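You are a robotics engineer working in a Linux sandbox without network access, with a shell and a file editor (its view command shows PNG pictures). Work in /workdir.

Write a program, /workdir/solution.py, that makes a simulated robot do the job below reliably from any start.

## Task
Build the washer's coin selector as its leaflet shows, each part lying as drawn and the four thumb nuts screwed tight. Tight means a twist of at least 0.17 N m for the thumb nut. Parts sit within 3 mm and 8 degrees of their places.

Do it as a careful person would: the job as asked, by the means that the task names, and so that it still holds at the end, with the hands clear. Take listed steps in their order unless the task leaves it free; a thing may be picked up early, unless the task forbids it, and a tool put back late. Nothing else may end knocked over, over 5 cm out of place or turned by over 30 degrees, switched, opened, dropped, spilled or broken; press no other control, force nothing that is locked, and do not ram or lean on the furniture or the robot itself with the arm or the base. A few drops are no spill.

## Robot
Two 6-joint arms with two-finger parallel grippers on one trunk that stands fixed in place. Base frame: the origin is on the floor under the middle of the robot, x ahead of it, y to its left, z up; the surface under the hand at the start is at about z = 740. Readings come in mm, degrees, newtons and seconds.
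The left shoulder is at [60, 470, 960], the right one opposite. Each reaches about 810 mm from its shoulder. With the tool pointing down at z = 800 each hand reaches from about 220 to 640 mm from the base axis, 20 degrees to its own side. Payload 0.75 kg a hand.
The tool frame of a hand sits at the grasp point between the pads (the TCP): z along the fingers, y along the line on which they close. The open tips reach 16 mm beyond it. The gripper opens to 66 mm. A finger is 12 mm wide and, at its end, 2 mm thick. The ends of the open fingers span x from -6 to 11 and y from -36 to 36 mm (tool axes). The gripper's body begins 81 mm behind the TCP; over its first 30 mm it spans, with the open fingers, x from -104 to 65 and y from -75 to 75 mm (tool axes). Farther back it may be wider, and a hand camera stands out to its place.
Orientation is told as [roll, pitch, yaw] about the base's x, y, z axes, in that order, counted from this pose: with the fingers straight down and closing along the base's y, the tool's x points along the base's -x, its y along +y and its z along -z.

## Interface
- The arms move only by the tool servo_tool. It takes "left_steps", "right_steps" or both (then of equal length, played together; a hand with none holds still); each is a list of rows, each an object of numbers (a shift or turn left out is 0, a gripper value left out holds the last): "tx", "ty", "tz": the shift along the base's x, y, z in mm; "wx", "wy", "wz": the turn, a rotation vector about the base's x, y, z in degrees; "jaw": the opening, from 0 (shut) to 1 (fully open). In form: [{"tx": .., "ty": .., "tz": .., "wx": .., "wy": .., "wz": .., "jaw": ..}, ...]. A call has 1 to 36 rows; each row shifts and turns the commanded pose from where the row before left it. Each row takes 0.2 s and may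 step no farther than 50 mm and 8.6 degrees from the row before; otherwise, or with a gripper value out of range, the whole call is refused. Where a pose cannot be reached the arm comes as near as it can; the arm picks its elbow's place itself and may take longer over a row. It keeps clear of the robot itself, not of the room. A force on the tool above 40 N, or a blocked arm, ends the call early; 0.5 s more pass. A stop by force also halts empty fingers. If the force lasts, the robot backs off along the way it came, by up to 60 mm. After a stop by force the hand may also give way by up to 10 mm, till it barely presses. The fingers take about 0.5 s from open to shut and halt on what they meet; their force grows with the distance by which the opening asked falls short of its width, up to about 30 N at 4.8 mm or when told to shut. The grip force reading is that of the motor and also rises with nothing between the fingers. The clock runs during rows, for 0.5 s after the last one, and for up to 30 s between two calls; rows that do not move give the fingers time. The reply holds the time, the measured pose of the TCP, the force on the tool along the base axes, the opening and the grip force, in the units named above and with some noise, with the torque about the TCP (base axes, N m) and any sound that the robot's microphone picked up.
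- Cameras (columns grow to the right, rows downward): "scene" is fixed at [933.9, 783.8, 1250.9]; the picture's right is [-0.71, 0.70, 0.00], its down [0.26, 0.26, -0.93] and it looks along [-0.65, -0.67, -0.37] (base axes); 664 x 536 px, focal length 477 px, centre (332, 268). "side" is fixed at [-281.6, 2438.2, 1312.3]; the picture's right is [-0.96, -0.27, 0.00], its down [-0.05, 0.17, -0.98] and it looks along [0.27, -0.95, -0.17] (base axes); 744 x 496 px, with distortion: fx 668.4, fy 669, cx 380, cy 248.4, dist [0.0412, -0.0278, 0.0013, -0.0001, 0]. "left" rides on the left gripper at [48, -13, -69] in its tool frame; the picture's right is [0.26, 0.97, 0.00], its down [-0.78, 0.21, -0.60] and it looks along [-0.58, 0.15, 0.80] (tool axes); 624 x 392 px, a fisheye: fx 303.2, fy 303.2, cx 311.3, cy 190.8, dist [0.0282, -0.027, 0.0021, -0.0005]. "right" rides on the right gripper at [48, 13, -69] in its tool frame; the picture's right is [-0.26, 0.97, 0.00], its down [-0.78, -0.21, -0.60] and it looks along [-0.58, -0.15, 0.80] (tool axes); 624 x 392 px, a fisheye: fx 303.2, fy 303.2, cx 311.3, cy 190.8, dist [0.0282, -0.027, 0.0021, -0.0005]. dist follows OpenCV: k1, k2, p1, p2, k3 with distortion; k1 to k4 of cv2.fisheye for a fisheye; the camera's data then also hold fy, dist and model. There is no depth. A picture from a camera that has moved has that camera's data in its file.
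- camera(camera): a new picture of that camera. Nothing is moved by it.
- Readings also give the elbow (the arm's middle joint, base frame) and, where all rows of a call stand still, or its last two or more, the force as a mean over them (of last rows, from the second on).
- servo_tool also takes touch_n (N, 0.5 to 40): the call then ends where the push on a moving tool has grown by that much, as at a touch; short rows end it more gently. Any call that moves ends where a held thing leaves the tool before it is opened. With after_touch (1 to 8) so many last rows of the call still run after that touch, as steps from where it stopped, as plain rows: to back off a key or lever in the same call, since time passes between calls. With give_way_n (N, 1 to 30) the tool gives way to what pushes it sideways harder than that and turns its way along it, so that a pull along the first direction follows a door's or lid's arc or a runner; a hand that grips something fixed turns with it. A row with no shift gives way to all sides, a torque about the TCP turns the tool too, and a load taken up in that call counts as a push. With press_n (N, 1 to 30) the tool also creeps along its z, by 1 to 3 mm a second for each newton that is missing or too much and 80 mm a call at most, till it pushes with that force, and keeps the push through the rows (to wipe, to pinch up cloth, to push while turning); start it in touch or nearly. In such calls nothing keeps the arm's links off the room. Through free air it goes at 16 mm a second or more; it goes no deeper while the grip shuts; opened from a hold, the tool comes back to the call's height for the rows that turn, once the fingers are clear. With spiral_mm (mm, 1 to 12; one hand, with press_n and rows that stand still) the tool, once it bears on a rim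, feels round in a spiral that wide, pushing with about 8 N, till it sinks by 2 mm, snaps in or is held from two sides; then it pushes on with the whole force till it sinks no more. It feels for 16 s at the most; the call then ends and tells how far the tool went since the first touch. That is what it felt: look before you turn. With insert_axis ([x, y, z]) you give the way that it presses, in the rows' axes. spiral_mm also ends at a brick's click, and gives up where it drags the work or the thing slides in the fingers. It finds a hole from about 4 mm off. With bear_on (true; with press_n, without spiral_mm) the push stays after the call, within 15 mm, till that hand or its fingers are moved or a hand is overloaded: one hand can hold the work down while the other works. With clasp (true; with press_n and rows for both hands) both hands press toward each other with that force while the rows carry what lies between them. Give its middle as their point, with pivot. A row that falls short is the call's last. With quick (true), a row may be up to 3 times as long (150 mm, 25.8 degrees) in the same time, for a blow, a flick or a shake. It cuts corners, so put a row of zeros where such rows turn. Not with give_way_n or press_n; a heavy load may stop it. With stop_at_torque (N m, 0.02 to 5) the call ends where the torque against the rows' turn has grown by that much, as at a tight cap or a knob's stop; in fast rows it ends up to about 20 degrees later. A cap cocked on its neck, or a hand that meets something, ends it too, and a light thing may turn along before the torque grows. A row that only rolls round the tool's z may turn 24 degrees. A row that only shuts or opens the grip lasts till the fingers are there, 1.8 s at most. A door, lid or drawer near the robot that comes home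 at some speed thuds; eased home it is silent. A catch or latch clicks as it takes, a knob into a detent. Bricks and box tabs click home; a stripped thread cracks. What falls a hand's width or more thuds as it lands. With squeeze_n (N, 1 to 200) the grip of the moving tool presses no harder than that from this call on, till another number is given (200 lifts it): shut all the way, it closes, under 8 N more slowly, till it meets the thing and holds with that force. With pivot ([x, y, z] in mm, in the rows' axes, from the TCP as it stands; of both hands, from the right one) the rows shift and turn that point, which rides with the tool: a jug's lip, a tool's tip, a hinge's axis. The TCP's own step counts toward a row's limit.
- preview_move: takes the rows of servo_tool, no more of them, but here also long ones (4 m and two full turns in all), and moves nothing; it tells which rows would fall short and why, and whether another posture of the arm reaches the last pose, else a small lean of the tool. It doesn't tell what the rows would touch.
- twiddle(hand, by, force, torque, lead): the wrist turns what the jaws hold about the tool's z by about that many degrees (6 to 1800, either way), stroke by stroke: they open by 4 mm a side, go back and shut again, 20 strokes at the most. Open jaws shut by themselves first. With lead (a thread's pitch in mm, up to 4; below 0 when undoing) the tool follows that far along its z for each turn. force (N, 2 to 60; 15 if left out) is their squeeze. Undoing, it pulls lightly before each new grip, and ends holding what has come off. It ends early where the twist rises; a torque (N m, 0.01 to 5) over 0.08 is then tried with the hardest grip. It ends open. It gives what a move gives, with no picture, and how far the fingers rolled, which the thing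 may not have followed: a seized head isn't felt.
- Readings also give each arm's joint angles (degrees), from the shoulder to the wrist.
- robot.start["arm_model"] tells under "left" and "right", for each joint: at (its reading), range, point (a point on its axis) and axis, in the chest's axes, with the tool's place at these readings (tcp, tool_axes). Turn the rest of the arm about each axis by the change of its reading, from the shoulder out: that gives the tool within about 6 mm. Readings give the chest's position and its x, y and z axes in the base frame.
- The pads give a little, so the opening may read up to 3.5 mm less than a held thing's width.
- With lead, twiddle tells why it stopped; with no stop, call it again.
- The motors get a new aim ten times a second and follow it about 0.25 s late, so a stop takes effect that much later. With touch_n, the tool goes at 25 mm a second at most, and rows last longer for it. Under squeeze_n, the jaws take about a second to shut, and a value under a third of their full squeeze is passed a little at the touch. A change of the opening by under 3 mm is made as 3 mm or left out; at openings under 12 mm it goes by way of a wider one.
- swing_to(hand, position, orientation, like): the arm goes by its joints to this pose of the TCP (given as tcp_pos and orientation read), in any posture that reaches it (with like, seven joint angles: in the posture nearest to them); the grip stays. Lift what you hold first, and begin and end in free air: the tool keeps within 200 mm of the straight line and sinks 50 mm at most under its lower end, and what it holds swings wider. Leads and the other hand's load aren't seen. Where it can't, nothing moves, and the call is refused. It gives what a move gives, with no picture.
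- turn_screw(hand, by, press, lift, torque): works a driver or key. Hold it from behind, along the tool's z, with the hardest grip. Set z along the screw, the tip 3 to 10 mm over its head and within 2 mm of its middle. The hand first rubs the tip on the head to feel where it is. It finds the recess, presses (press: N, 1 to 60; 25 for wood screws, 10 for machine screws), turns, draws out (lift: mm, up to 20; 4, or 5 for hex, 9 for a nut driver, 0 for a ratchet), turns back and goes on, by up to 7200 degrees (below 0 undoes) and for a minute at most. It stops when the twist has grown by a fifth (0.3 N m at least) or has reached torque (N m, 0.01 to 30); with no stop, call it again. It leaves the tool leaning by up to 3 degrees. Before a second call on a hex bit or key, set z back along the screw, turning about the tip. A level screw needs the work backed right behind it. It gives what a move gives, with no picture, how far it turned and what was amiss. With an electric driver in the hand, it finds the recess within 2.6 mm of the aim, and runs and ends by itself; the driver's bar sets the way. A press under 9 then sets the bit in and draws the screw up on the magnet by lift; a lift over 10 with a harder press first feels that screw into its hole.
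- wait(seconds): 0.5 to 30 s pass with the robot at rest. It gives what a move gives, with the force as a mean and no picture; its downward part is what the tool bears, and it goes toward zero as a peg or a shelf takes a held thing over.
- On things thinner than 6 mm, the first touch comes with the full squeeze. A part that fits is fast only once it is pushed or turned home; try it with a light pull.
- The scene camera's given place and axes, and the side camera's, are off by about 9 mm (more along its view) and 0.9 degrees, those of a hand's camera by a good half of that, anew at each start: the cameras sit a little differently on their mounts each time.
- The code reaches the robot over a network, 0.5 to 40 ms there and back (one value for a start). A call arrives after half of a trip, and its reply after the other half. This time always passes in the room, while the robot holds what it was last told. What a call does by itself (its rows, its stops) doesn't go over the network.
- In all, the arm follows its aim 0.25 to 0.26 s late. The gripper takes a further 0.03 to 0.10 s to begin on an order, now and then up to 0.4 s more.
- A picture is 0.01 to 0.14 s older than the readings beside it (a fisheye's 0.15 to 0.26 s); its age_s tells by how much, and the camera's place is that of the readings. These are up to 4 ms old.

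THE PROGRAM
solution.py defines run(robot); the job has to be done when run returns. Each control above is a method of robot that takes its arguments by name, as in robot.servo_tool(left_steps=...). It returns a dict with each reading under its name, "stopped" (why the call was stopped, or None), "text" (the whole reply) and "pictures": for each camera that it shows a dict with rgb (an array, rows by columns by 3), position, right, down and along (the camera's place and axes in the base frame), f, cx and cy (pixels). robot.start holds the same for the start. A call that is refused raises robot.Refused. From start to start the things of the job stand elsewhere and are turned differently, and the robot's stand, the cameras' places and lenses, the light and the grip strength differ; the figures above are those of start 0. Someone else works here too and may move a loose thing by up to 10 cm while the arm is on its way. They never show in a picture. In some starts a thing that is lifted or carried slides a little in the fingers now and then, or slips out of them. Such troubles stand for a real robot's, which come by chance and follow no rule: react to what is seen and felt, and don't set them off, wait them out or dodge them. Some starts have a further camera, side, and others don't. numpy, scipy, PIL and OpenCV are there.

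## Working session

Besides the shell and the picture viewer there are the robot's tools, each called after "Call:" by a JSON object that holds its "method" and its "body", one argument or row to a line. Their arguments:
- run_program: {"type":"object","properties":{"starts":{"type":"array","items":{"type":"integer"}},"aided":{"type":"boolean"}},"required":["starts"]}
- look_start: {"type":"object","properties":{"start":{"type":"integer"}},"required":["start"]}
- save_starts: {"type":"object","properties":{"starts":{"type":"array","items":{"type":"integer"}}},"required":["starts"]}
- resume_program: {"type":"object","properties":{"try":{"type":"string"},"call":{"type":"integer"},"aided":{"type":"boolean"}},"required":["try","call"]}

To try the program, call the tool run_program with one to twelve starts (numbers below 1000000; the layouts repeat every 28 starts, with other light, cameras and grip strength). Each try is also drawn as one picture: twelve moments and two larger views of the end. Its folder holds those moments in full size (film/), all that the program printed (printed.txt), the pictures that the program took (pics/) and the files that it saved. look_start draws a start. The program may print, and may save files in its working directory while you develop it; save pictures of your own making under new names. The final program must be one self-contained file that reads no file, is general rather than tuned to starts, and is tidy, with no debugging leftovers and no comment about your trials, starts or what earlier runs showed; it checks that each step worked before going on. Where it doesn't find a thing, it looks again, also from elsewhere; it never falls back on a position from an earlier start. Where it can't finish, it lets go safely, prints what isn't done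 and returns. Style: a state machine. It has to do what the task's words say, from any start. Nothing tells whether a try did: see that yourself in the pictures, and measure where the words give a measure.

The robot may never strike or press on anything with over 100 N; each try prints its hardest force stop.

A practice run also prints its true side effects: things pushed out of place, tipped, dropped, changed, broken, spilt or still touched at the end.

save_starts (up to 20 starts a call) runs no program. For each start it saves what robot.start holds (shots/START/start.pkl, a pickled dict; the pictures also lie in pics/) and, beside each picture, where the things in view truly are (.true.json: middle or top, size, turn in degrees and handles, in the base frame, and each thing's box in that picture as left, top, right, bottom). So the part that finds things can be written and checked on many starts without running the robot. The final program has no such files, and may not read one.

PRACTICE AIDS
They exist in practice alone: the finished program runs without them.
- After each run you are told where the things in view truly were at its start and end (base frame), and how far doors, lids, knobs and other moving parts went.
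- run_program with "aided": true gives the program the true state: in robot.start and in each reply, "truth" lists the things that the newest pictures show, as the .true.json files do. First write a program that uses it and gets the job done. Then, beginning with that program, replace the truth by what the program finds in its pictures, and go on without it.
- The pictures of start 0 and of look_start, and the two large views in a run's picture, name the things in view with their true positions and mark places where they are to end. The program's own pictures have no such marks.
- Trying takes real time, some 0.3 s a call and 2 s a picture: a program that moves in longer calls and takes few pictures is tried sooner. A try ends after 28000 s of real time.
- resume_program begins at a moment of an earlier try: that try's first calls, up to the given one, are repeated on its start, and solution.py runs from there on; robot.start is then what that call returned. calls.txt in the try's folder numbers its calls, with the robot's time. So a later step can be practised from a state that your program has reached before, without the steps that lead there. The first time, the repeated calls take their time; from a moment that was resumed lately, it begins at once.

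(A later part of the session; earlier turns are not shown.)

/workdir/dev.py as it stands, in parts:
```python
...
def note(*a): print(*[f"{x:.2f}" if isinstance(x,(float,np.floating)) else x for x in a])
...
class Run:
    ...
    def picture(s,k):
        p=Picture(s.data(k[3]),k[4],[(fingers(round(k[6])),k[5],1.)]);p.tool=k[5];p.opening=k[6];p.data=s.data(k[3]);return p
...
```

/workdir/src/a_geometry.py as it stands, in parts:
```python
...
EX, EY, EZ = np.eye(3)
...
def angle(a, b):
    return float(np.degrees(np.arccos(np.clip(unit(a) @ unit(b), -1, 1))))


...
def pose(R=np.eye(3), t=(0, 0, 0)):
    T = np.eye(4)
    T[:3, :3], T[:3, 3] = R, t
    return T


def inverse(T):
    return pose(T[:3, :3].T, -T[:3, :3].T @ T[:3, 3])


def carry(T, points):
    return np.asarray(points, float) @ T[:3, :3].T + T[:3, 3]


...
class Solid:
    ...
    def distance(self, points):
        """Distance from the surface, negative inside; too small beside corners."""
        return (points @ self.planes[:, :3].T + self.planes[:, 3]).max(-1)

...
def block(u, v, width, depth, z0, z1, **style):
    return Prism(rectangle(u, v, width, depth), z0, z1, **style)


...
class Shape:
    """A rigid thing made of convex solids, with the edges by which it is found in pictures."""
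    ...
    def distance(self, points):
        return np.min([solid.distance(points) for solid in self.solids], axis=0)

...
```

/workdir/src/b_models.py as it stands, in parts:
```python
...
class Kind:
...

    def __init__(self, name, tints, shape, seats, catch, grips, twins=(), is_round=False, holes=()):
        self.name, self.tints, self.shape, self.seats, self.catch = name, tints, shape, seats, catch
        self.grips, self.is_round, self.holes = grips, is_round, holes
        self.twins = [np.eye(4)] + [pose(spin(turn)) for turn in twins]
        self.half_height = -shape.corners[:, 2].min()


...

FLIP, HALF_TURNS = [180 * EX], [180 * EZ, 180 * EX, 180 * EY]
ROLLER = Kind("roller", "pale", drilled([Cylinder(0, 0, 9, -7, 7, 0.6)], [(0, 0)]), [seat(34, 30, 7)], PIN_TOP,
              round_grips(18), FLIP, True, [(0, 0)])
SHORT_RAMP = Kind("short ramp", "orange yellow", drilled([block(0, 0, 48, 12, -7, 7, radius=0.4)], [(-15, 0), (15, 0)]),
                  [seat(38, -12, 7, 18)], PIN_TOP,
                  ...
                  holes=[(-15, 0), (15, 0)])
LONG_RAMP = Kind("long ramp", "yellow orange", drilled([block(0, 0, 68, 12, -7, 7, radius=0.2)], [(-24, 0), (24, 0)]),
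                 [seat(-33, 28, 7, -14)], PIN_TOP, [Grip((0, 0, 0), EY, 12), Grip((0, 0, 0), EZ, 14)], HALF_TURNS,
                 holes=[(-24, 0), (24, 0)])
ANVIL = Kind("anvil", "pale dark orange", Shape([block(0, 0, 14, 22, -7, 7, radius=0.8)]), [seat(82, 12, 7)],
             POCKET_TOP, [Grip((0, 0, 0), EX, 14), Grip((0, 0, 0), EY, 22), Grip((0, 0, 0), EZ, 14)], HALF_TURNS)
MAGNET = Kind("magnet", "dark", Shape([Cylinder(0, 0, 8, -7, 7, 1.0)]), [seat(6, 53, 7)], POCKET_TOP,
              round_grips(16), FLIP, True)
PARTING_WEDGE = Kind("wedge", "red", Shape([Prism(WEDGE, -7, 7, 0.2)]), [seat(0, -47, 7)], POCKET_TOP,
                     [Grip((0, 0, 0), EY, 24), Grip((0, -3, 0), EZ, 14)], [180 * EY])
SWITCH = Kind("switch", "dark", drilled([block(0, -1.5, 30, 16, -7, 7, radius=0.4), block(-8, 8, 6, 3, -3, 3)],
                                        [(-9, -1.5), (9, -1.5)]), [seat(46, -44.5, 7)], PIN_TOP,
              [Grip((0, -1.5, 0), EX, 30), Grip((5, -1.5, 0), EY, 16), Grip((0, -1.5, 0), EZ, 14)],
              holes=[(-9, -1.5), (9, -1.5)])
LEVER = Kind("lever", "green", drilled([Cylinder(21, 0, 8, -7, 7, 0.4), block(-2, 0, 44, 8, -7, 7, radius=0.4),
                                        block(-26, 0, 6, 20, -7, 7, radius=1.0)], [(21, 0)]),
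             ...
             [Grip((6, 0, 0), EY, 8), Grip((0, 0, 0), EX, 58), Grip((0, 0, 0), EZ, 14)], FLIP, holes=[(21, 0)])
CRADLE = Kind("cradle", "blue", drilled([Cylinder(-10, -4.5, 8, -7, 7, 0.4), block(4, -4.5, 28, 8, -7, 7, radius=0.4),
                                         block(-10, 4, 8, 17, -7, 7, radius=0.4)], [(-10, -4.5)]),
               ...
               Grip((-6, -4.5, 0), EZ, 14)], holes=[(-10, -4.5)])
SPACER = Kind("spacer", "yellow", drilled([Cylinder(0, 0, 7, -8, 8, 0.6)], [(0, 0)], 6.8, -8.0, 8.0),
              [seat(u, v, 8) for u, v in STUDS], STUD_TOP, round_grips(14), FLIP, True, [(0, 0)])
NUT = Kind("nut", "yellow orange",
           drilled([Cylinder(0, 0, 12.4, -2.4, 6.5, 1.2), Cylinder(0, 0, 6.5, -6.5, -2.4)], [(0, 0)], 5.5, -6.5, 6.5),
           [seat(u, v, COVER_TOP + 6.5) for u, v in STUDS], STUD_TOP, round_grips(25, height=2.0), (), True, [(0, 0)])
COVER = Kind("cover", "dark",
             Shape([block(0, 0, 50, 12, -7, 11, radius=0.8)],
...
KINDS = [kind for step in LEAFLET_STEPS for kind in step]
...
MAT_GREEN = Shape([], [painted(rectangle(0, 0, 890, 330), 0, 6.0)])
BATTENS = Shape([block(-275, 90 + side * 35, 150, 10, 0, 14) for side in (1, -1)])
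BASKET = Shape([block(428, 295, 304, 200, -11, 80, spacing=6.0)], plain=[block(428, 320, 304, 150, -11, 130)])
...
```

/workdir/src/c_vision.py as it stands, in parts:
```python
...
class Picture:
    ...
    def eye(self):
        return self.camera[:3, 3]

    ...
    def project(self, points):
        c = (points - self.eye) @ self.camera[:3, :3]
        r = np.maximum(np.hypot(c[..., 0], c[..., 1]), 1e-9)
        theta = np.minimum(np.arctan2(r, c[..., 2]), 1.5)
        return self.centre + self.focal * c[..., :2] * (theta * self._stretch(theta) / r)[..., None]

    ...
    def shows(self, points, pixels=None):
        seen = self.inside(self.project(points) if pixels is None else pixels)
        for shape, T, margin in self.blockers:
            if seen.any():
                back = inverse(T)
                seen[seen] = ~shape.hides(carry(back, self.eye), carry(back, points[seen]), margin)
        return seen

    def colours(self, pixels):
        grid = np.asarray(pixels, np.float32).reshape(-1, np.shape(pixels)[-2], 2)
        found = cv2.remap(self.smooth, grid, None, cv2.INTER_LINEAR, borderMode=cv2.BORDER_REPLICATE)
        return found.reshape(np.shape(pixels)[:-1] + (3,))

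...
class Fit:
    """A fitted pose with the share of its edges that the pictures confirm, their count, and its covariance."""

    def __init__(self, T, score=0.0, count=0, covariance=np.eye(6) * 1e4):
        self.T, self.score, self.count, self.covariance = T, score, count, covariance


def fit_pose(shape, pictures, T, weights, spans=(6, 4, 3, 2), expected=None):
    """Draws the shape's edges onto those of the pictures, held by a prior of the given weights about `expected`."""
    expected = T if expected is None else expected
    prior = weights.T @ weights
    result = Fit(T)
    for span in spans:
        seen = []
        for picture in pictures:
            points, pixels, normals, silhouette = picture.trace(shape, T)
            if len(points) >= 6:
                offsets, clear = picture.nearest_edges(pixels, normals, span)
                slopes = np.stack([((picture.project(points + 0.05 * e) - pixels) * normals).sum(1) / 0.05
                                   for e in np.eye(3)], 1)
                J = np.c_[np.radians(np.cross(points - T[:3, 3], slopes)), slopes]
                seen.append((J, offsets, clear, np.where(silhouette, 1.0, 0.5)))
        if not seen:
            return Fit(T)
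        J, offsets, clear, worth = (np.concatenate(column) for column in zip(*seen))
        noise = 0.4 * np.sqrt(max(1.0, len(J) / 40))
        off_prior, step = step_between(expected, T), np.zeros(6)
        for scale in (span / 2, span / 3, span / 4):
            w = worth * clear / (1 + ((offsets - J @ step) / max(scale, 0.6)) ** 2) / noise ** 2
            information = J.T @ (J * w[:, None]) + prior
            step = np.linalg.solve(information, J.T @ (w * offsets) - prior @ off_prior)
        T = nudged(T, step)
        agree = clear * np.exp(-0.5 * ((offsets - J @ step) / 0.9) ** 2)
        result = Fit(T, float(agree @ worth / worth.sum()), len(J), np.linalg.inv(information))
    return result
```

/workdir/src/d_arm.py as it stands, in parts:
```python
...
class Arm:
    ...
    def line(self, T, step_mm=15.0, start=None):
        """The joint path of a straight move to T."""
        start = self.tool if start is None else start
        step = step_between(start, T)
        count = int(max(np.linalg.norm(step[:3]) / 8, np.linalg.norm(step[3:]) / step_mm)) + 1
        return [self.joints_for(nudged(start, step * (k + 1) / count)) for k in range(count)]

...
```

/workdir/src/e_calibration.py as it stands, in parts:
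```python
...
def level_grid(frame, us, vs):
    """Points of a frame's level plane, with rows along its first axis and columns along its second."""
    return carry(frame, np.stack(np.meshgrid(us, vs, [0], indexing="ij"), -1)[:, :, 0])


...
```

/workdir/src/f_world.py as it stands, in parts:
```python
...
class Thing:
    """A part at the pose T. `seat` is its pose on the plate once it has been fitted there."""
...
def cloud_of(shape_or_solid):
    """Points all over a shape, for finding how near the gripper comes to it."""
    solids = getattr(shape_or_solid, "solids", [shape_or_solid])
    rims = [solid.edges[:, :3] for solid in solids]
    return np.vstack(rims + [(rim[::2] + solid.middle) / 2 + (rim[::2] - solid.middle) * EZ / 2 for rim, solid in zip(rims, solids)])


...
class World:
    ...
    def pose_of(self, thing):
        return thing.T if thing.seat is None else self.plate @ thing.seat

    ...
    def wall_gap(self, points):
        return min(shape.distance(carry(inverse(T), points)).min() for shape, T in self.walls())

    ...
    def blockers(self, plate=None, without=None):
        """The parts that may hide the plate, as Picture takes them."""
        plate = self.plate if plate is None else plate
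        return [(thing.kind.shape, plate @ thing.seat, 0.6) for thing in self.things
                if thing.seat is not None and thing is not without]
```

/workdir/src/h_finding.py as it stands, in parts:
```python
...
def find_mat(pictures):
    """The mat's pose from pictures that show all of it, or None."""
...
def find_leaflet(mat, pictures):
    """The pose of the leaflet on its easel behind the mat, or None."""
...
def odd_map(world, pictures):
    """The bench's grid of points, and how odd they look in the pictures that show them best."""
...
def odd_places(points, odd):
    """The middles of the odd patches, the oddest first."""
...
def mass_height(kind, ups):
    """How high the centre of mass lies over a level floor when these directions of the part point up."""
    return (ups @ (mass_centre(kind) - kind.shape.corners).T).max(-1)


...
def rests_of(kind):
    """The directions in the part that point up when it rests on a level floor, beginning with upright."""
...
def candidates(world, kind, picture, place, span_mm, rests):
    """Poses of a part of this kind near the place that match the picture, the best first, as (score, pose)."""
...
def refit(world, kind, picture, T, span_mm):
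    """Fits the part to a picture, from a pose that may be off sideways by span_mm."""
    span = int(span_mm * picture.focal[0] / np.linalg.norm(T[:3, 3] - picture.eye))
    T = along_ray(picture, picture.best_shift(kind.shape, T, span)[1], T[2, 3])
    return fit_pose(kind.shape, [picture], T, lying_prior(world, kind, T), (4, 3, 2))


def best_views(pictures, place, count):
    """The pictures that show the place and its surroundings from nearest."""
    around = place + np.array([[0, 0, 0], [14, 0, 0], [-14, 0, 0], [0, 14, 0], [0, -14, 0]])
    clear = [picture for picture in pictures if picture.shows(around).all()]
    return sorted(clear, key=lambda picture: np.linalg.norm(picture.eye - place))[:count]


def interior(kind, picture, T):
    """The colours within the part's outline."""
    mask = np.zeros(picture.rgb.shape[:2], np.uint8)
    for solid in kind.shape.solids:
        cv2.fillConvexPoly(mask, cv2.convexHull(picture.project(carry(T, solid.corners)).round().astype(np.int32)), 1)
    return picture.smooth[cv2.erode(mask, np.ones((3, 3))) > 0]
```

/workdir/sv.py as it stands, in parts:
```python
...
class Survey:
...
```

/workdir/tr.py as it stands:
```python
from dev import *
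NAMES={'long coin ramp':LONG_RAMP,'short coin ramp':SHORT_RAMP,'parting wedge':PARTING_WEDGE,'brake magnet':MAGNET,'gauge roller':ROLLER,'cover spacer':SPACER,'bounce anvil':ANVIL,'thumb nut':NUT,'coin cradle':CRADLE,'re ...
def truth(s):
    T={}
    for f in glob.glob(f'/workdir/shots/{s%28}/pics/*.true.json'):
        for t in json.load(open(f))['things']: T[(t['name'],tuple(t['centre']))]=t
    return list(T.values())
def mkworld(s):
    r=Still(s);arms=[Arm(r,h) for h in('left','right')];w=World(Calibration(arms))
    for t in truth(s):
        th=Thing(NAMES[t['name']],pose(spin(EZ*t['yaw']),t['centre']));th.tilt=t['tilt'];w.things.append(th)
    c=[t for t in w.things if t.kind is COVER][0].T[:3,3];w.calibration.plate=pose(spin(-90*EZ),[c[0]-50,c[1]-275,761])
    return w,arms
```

View /workdir/pics/m1.png

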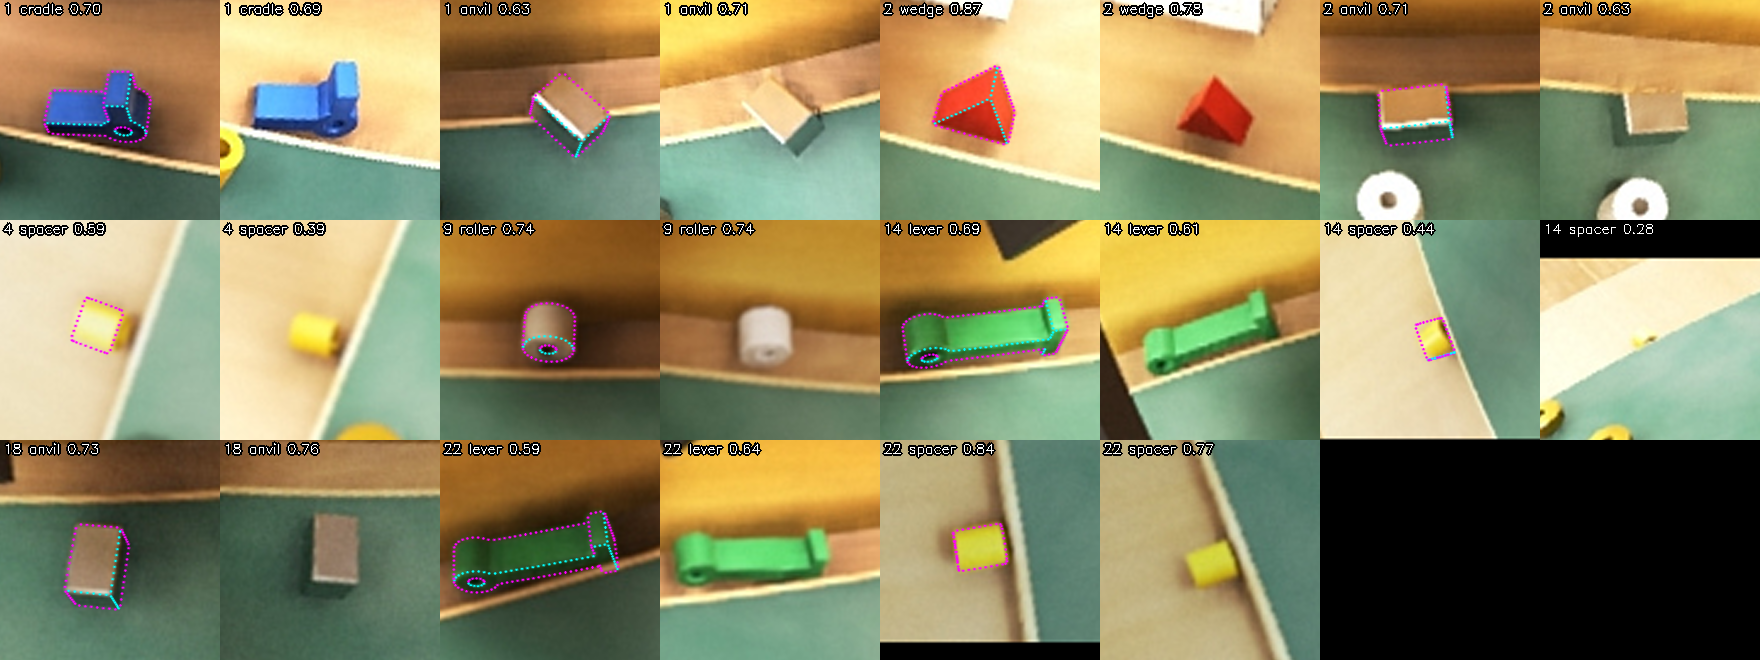

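View /workdir/pics/m2.png

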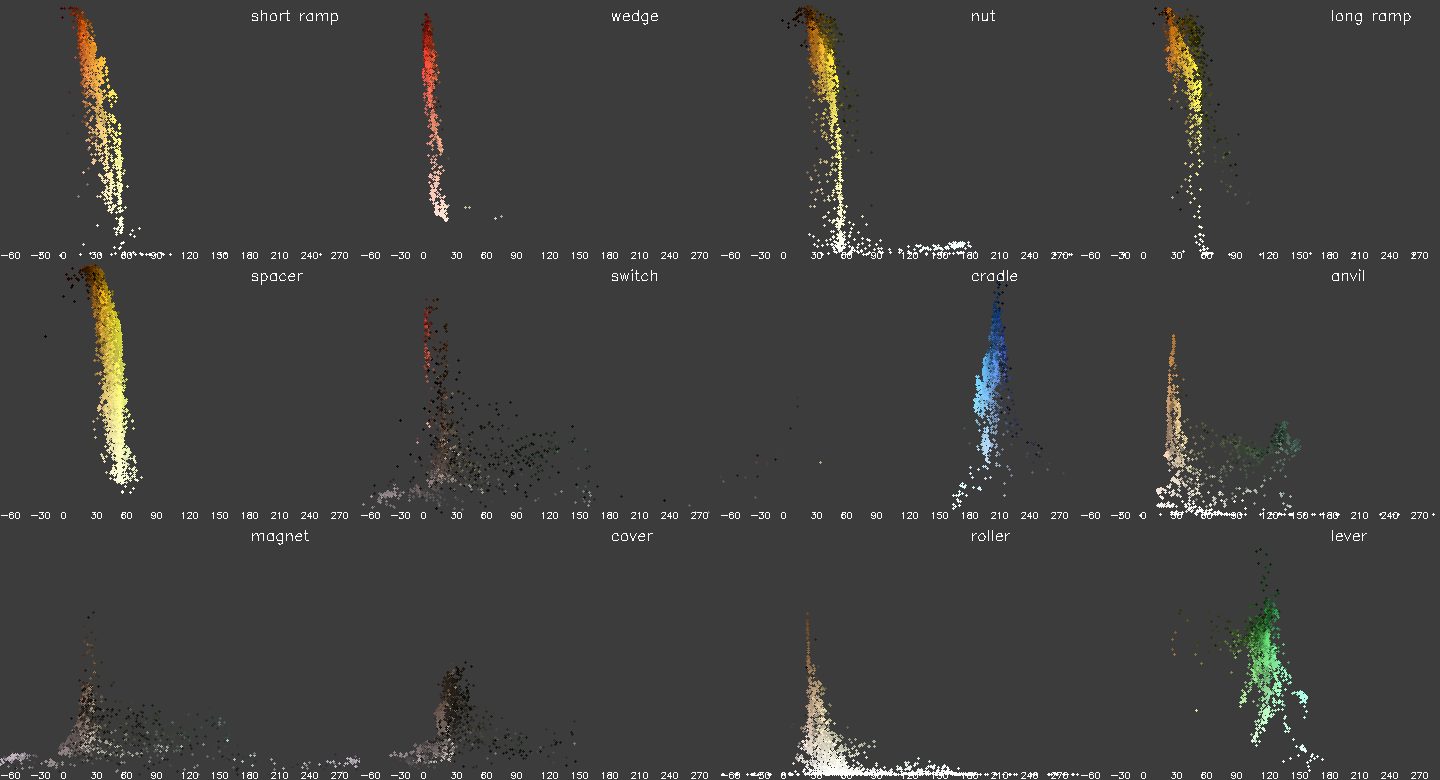

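```bash
cd /workdir && python3 - <<'EOF'
p='/workdir/src/b_models.py';s=open(p).read()
for a,b in (('"roller", "pale"','"roller", WHITE'),('"short ramp", "orange yellow"','"short ramp", ORANGE'),('"long ramp", "yellow orange"','"long ramp", BRASS'),('"anvil", "pale dark orange"','"anvil", STEEL'),
 ('"magnet", "dark"','"magnet", DARK'),('"wedge", "red"','"wedge", RED'),('"switch", "dark"','"switch", DARK'),('"lever", "green"','"lever", GREEN'),('"cradle", "blue"','"cradle", BLUE'),('"spacer", "yellow"','"spacer", YELLOW'),('"nut", "yellow orange"','"nut", BRASS'),('"cover", "dark"','"cover", DARK')):
    assert a in s;s=s.replace(a,b)
s=s.replace("tints, shape","tint, shape").replace("self.tints","self.tint")
s=s.replace('''FLIP, HALF_TURNS =''','''# A tint is a range of hue, saturation and value.
RED, ORANGE = [(-15, 16), (0.25, 1), (0.1, 1)], [(12, 46), (0.5, 1), (0.15, 1)]
BRASS, YELLOW = [(22, 68), (0.5, 1), (0.1, 1)], [(40, 70), (0.3, 1), (0.2, 1)]
GREEN, BLUE = [(90, 140), (0.28, 1), (0.08, 1)], [(185, 235), (0.25, 1), (0.1, 1)]
WHITE, STEEL, DARK = [(-90, 270), (0, 0.38), (0.45, 1)], [(-90, 110), (0, 0.62), (0.15, 1)], [(-90, 115), (0, 0.55), (0, 0.6)]
FLIP, HALF_TURNS =''')
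s=s.replace('''BATTENS = Shape(''','''MAT_SLAB = Shape([], plain=[block(0, 0, 898, 338, -11, -2.5)])
BATTENS = Shape(''')
open(p,'w').write(s)
p='/workdir/src/c_vision.py';s=open(p).read()
s=s.replace('''    """A fitted pose with the share of its edges that the pictures confirm, their count, and its covariance."""

    def __init__(self, T, score=0.0, count=0, covariance=np.eye(6) * 1e4):
        self.T, self.score, self.count, self.covariance = T, score, count, covariance
''','''    """A fitted pose with its covariance. `score` is the share of its edges that the pictures confirm, and `weakest`
    is that share among the edges of the least confirmed direction."""

    def __init__(self, T, score=0.0, weakest=0.0, count=0, covariance=np.eye(6) * 1e4):
        self.T, self.score, self.weakest, self.count, self.covariance = T, score, weakest, count, covariance
''')
s=s.replace("seen.append((J, offsets, clear, np.where(silhouette, 1.0, 0.5)))","seen.append((J, offsets, clear, np.where(silhouette, 1.0, 0.5), normals))")
s=s.replace("J, offsets, clear, worth = (","J, offsets, clear, worth, normals = (")
s=s.replace('''        result = Fit(T, float(agree @ worth / worth.sum()), len(J), np.linalg.inv(information))''','''        shares = worth[:, None] * (normals @ DIRECTIONS) ** 6
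        result = Fit(T, float(agree @ worth / worth.sum()), float((agree @ shares / (shares.sum(0) + 0.5)).min()), len(J),
                     np.linalg.inv(information))''')
s=s.replace('''def fit_pose(''','''DIRECTIONS = np.array([np.cos(np.arange(6) * np.pi / 6), np.sin(np.arange(6) * np.pi / 6)])


def fit_pose(''')
open(p,'w').write(s)
p='/workdir/src/h_finding.py';s=open(p).read()
a=s.index('def interior(')
s=s[:a]+'''def tinted(tint, colours):
    """The share of the colours that have the tint; glare counts half."""
    hsv = cv2.cvtColor(np.float32(colours).reshape(1, -1, 3) / 255, cv2.COLOR_RGB2HSV)[0]
    hsv[:, 0] = (hsv[:, 0] + 90) % 360 - 90
    low, high = np.array(tint).T
    return float(np.maximum(((hsv >= low) & (hsv <= high + 0.01)).all(1), 0.5 * (hsv[:, 2] > 0.95) * (hsv[:, 1] < 0.4)).mean())


def likeness(kind, picture, fit):
    """From 0 to 1: how much what the picture shows at the fitted pose looks like such a part."""
    inner = carry(fit.T, np.vstack([(cloud_of(solid)[::3] - solid.middle) * 0.7 + solid.middle for solid in kind.shape.solids]))
    inner = inner[picture.shows(inner)]
    if len(inner) < 5:
        return 0.0
    share = tinted(kind.tint, picture.colours(picture.project(inner)))
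    if kind is SWITCH:
        button = picture.project(carry(fit.T, (cloud_of(kind.shape.solids[1]) - [-8, 8, 0]) * 0.6 + [-8, 8.5, 0]))
        share = min(share, 0.45) + min(tinted(RED, picture.colours(button)), 0.3) / 2
    return (fit.score + fit.weakest) / 2 * min(1.0, 0.4 + share)


def recognise(world, kind, views, place, span_mm=14):
    """The likeliest part of this kind near the place."""
    def best_among(rests):
        best = Thing(kind, pose(t=place))
        for _, T in candidates(world, kind, views[0], place, span_mm, rests)[:4]:
            fit = refit(world, kind, views[0], T, 1)
            score = likeness(kind, views[0], fit)
            best = Thing(kind, fit.T, score) if score > best.score else best
        others = [likeness(kind, view, refit(world, kind, view, best.T, 8)) for view in views[1:]]
        best.score = np.mean(sorted([best.score, *others])[-2:])
        return best

    upright = best_among([EZ])
    tipped = [up for up in rests_of(kind)[1:] if mass_height(kind, up) < 12.5]
    if upright.score > 0.62 or not tipped:
        return upright
    other = best_among(tipped)
    other.score -= 0.06
    return max(upright, other, key=lambda thing: thing.score)


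def overlap(world, a, b, gap=0.0):
    """Whether two parts come nearer to each other than the gap."""
    A, B = world.pose_of(a), world.pose_of(b)
    return np.linalg.norm(A[:3, 3] - B[:3, 3]) < a.kind.shape.reach + b.kind.shape.reach + gap and \\
        a.kind.shape.distance(carry(inverse(A) @ B, cloud_of(b.kind.shape))).min() < gap


def take_stock(world, pictures, least=0.4):
    """Adds the missing parts that the pictures show to the world."""
    def missing(kind):
        return len(kind.seats) - sum(thing.kind is kind for thing in world.things)

    def explained(place, things):
        return any(thing.kind.shape.distance(carry(inverse(world.pose_of(thing)), place)) < 10 for thing in things)

    found, disc = [], level_grid(np.eye(4), *[np.arange(-10, 11, 2.0)] * 2)
    for place, _, _ in odd_places(*odd_map(world, pictures)):
        views = best_views(pictures, place, 3)
        if not views or world.wall_gap(place) < 4 or explained(place, world.things + [t for t in found if t.score > 0.6]):
            continue
        for kind in filter(missing, KINDS):
            if max(tinted(kind.tint, view.colours(view.project(place + disc))) for view in views) > 0.12:
                found.append(recognise(world, kind, views, place))
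    for thing in sorted(found, key=lambda thing: -thing.score):
        free = not any(overlap(world, thing, other, -1.0) for other in world.things)
        if thing.score > least and free and missing(thing.kind):
            world.things.append(thing)
        elif thing.score > 0.33 and free: note("  left over", thing.kind.name, thing.score, thing.T[:3, 3])  #D
'''
open(p,'w').write(s)
EOF
cat > t12.py <<'EOF'
from sv import *
import dev
from multiprocessing import Pool
def job(n):
    out=[];dev.note=lambda *a: out.append(' '.join(f'{x:.2f}' if isinstance(x,float) else str(x) for x in a)) if a[0][0]==' ' else 0
    s=Survey(n);w=s.world;w.mat=find_mat(s.pics);w.leaflet=find_leaflet(w.mat,[s.pics[i] for i in(-8,-7,-4,-3)]);t0=time.time()
    for p in s.pics: p.blockers.append((MAT_SLAB,w.mat,0))
    take_stock(w,s.pics);line=[]
    for th in w.things:
        ts=[t for t in s.truth if NAMES[t['name']] is th.kind];t=min(ts,key=lambda t:np.linalg.norm(th.T[:3,3]-t['centre']));d=th.T[:3,3]-t['centre'];tilt=angle(th.T[:3,2],EZ)
        bad=np.linalg.norm(d[:2])>14 and th.kind is not NUT or abs(min(tilt,180-tilt)-t['tilt'])>8
        if bad or th.score<.6 or tilt>8: line.append(f"{'!!' if bad else ''}{th.kind.name} {th.score:.2f} d{d.round()} T{tilt:.0f}/{t['tilt']:.0f}")
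    return f'{n}: {len(w.things)} {time.time()-t0:.0f}s '+' | '.join(line)+'\n'+'\n'.join(out[:4])
if __name__=='__main__':
    with Pool(2) as P: print('\n'.join(P.map(job,[0,1,2,4,9,14,18,22])))
EOF
python3 t12.py
```

```text
0: 18 36s long ramp 0.79 d[-1.  2. -2.] T17/18 | anvil 0.57 d[-0.  0. -1.] T1/0
  left over roller 0.38 [607.19 394.91 748.23]
  left over anvil 0.36 [668.29 -87.73 746.71]
  left over anvil 0.35 [544.91 234.65 759.1 ]
  left over short ramp 0.34 [631.2  -50.05 753.65]
1: 18 46s !!nut 0.63 d[ 88. 276.  -1.] T12/0 | cradle 0.60 d[-9. -2. -3.] T90/90
  left over anvil 0.36 [ 705.73 -184.39  747.3 ]
  left over long ramp 0.35 [ 564.05 -502.17  757.57]
  left over spacer 0.34 [ 714.21 -269.11  747.97]
  left over long ramp 0.34 [ 572.77 -503.15  757.01]
2: 18 27s !!wedge 0.67 d[ 0. -3. -1.] T13/90 | anvil 0.59 d[-3. -2. -0.] T1/0
  left over anvil 0.37 [552.38 304.69 758.99]
  left over anvil 0.36 [561.76 334.65 758.86]
  left over magnet 0.34 [550.72 338.57 757.07]
  left over long ramp 0.34 [623.91 276.34 760.12]
4: 18 45s nut 0.60 d[-4. -4.  2.] T18/20 | nut 0.56 d[ 48. 110.   2.] T0/0 | cover 0.54 d[-1. -3.  0.] T0/0 | magnet 0.52 d[-2. -2.  0.] T1/0 | !!spacer 0.42 d[ 3. -9. 15.] T8/90
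  left over anvil 0.56 [398.51 555.08 753.48]
  left over anvil 0.43 [549.77 361.15 759.02]
  left over long ramp 0.41 [ 629.49 -219.96  752.84]
  left over short ramp 0.40 [ 631.34 -272.67  750.94]
9: 18 24s magnet 0.84 d[ 6. -3. -6.] T14/17 | roller 0.55 d[ 1. -0. -2.] T90/90
  left over anvil 0.42 [553.46 305.62 758.73]
  left over cover 0.41 [555.86 321.66 775.85]
  left over anvil 0.40 [705.71 -84.04 747.61]
14: 18 37s lever 0.54 d[-7. -4. -2.] T94/90 | !!spacer 0.41 d[ 273. -112.  -11.] T0/0
  left over anvil 0.47 [ 667.06 -133.89  747.87]
  left over magnet 0.46 [ 662.52 -111.75  748.3 ]
  left over cover 0.44 [551.66 222.87 775.5 ]
  left over lever 0.40 [ 572.52 -490.97  759.48]
18: 18 42s 
  left over roller 0.45 [651.5  489.27 759.58]
  left over long ramp 0.42 [ 675.23 -243.83  753.77]
  left over anvil 0.40 [ 734.62 -118.44  746.54]
  left over spacer 0.39 [ 727.11 -121.16  748.66]
22: 18 41s spacer 0.71 d[-6. -0. -0.] T88/90 | cover 0.59 d[-9.  1. -2.] T0/0 | lever 0.49 d[-6. -3.  0.] T91/90
  left over anvil 0.43 [536.25 134.42 758.31]
  left over anvil 0.43 [ 711.24 -285.57  747.1 ]
  left over long ramp 0.43 [ 619.75 -541.75  751.98]
  left over anvil 0.43 [535.58 134.36 757.81]
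```

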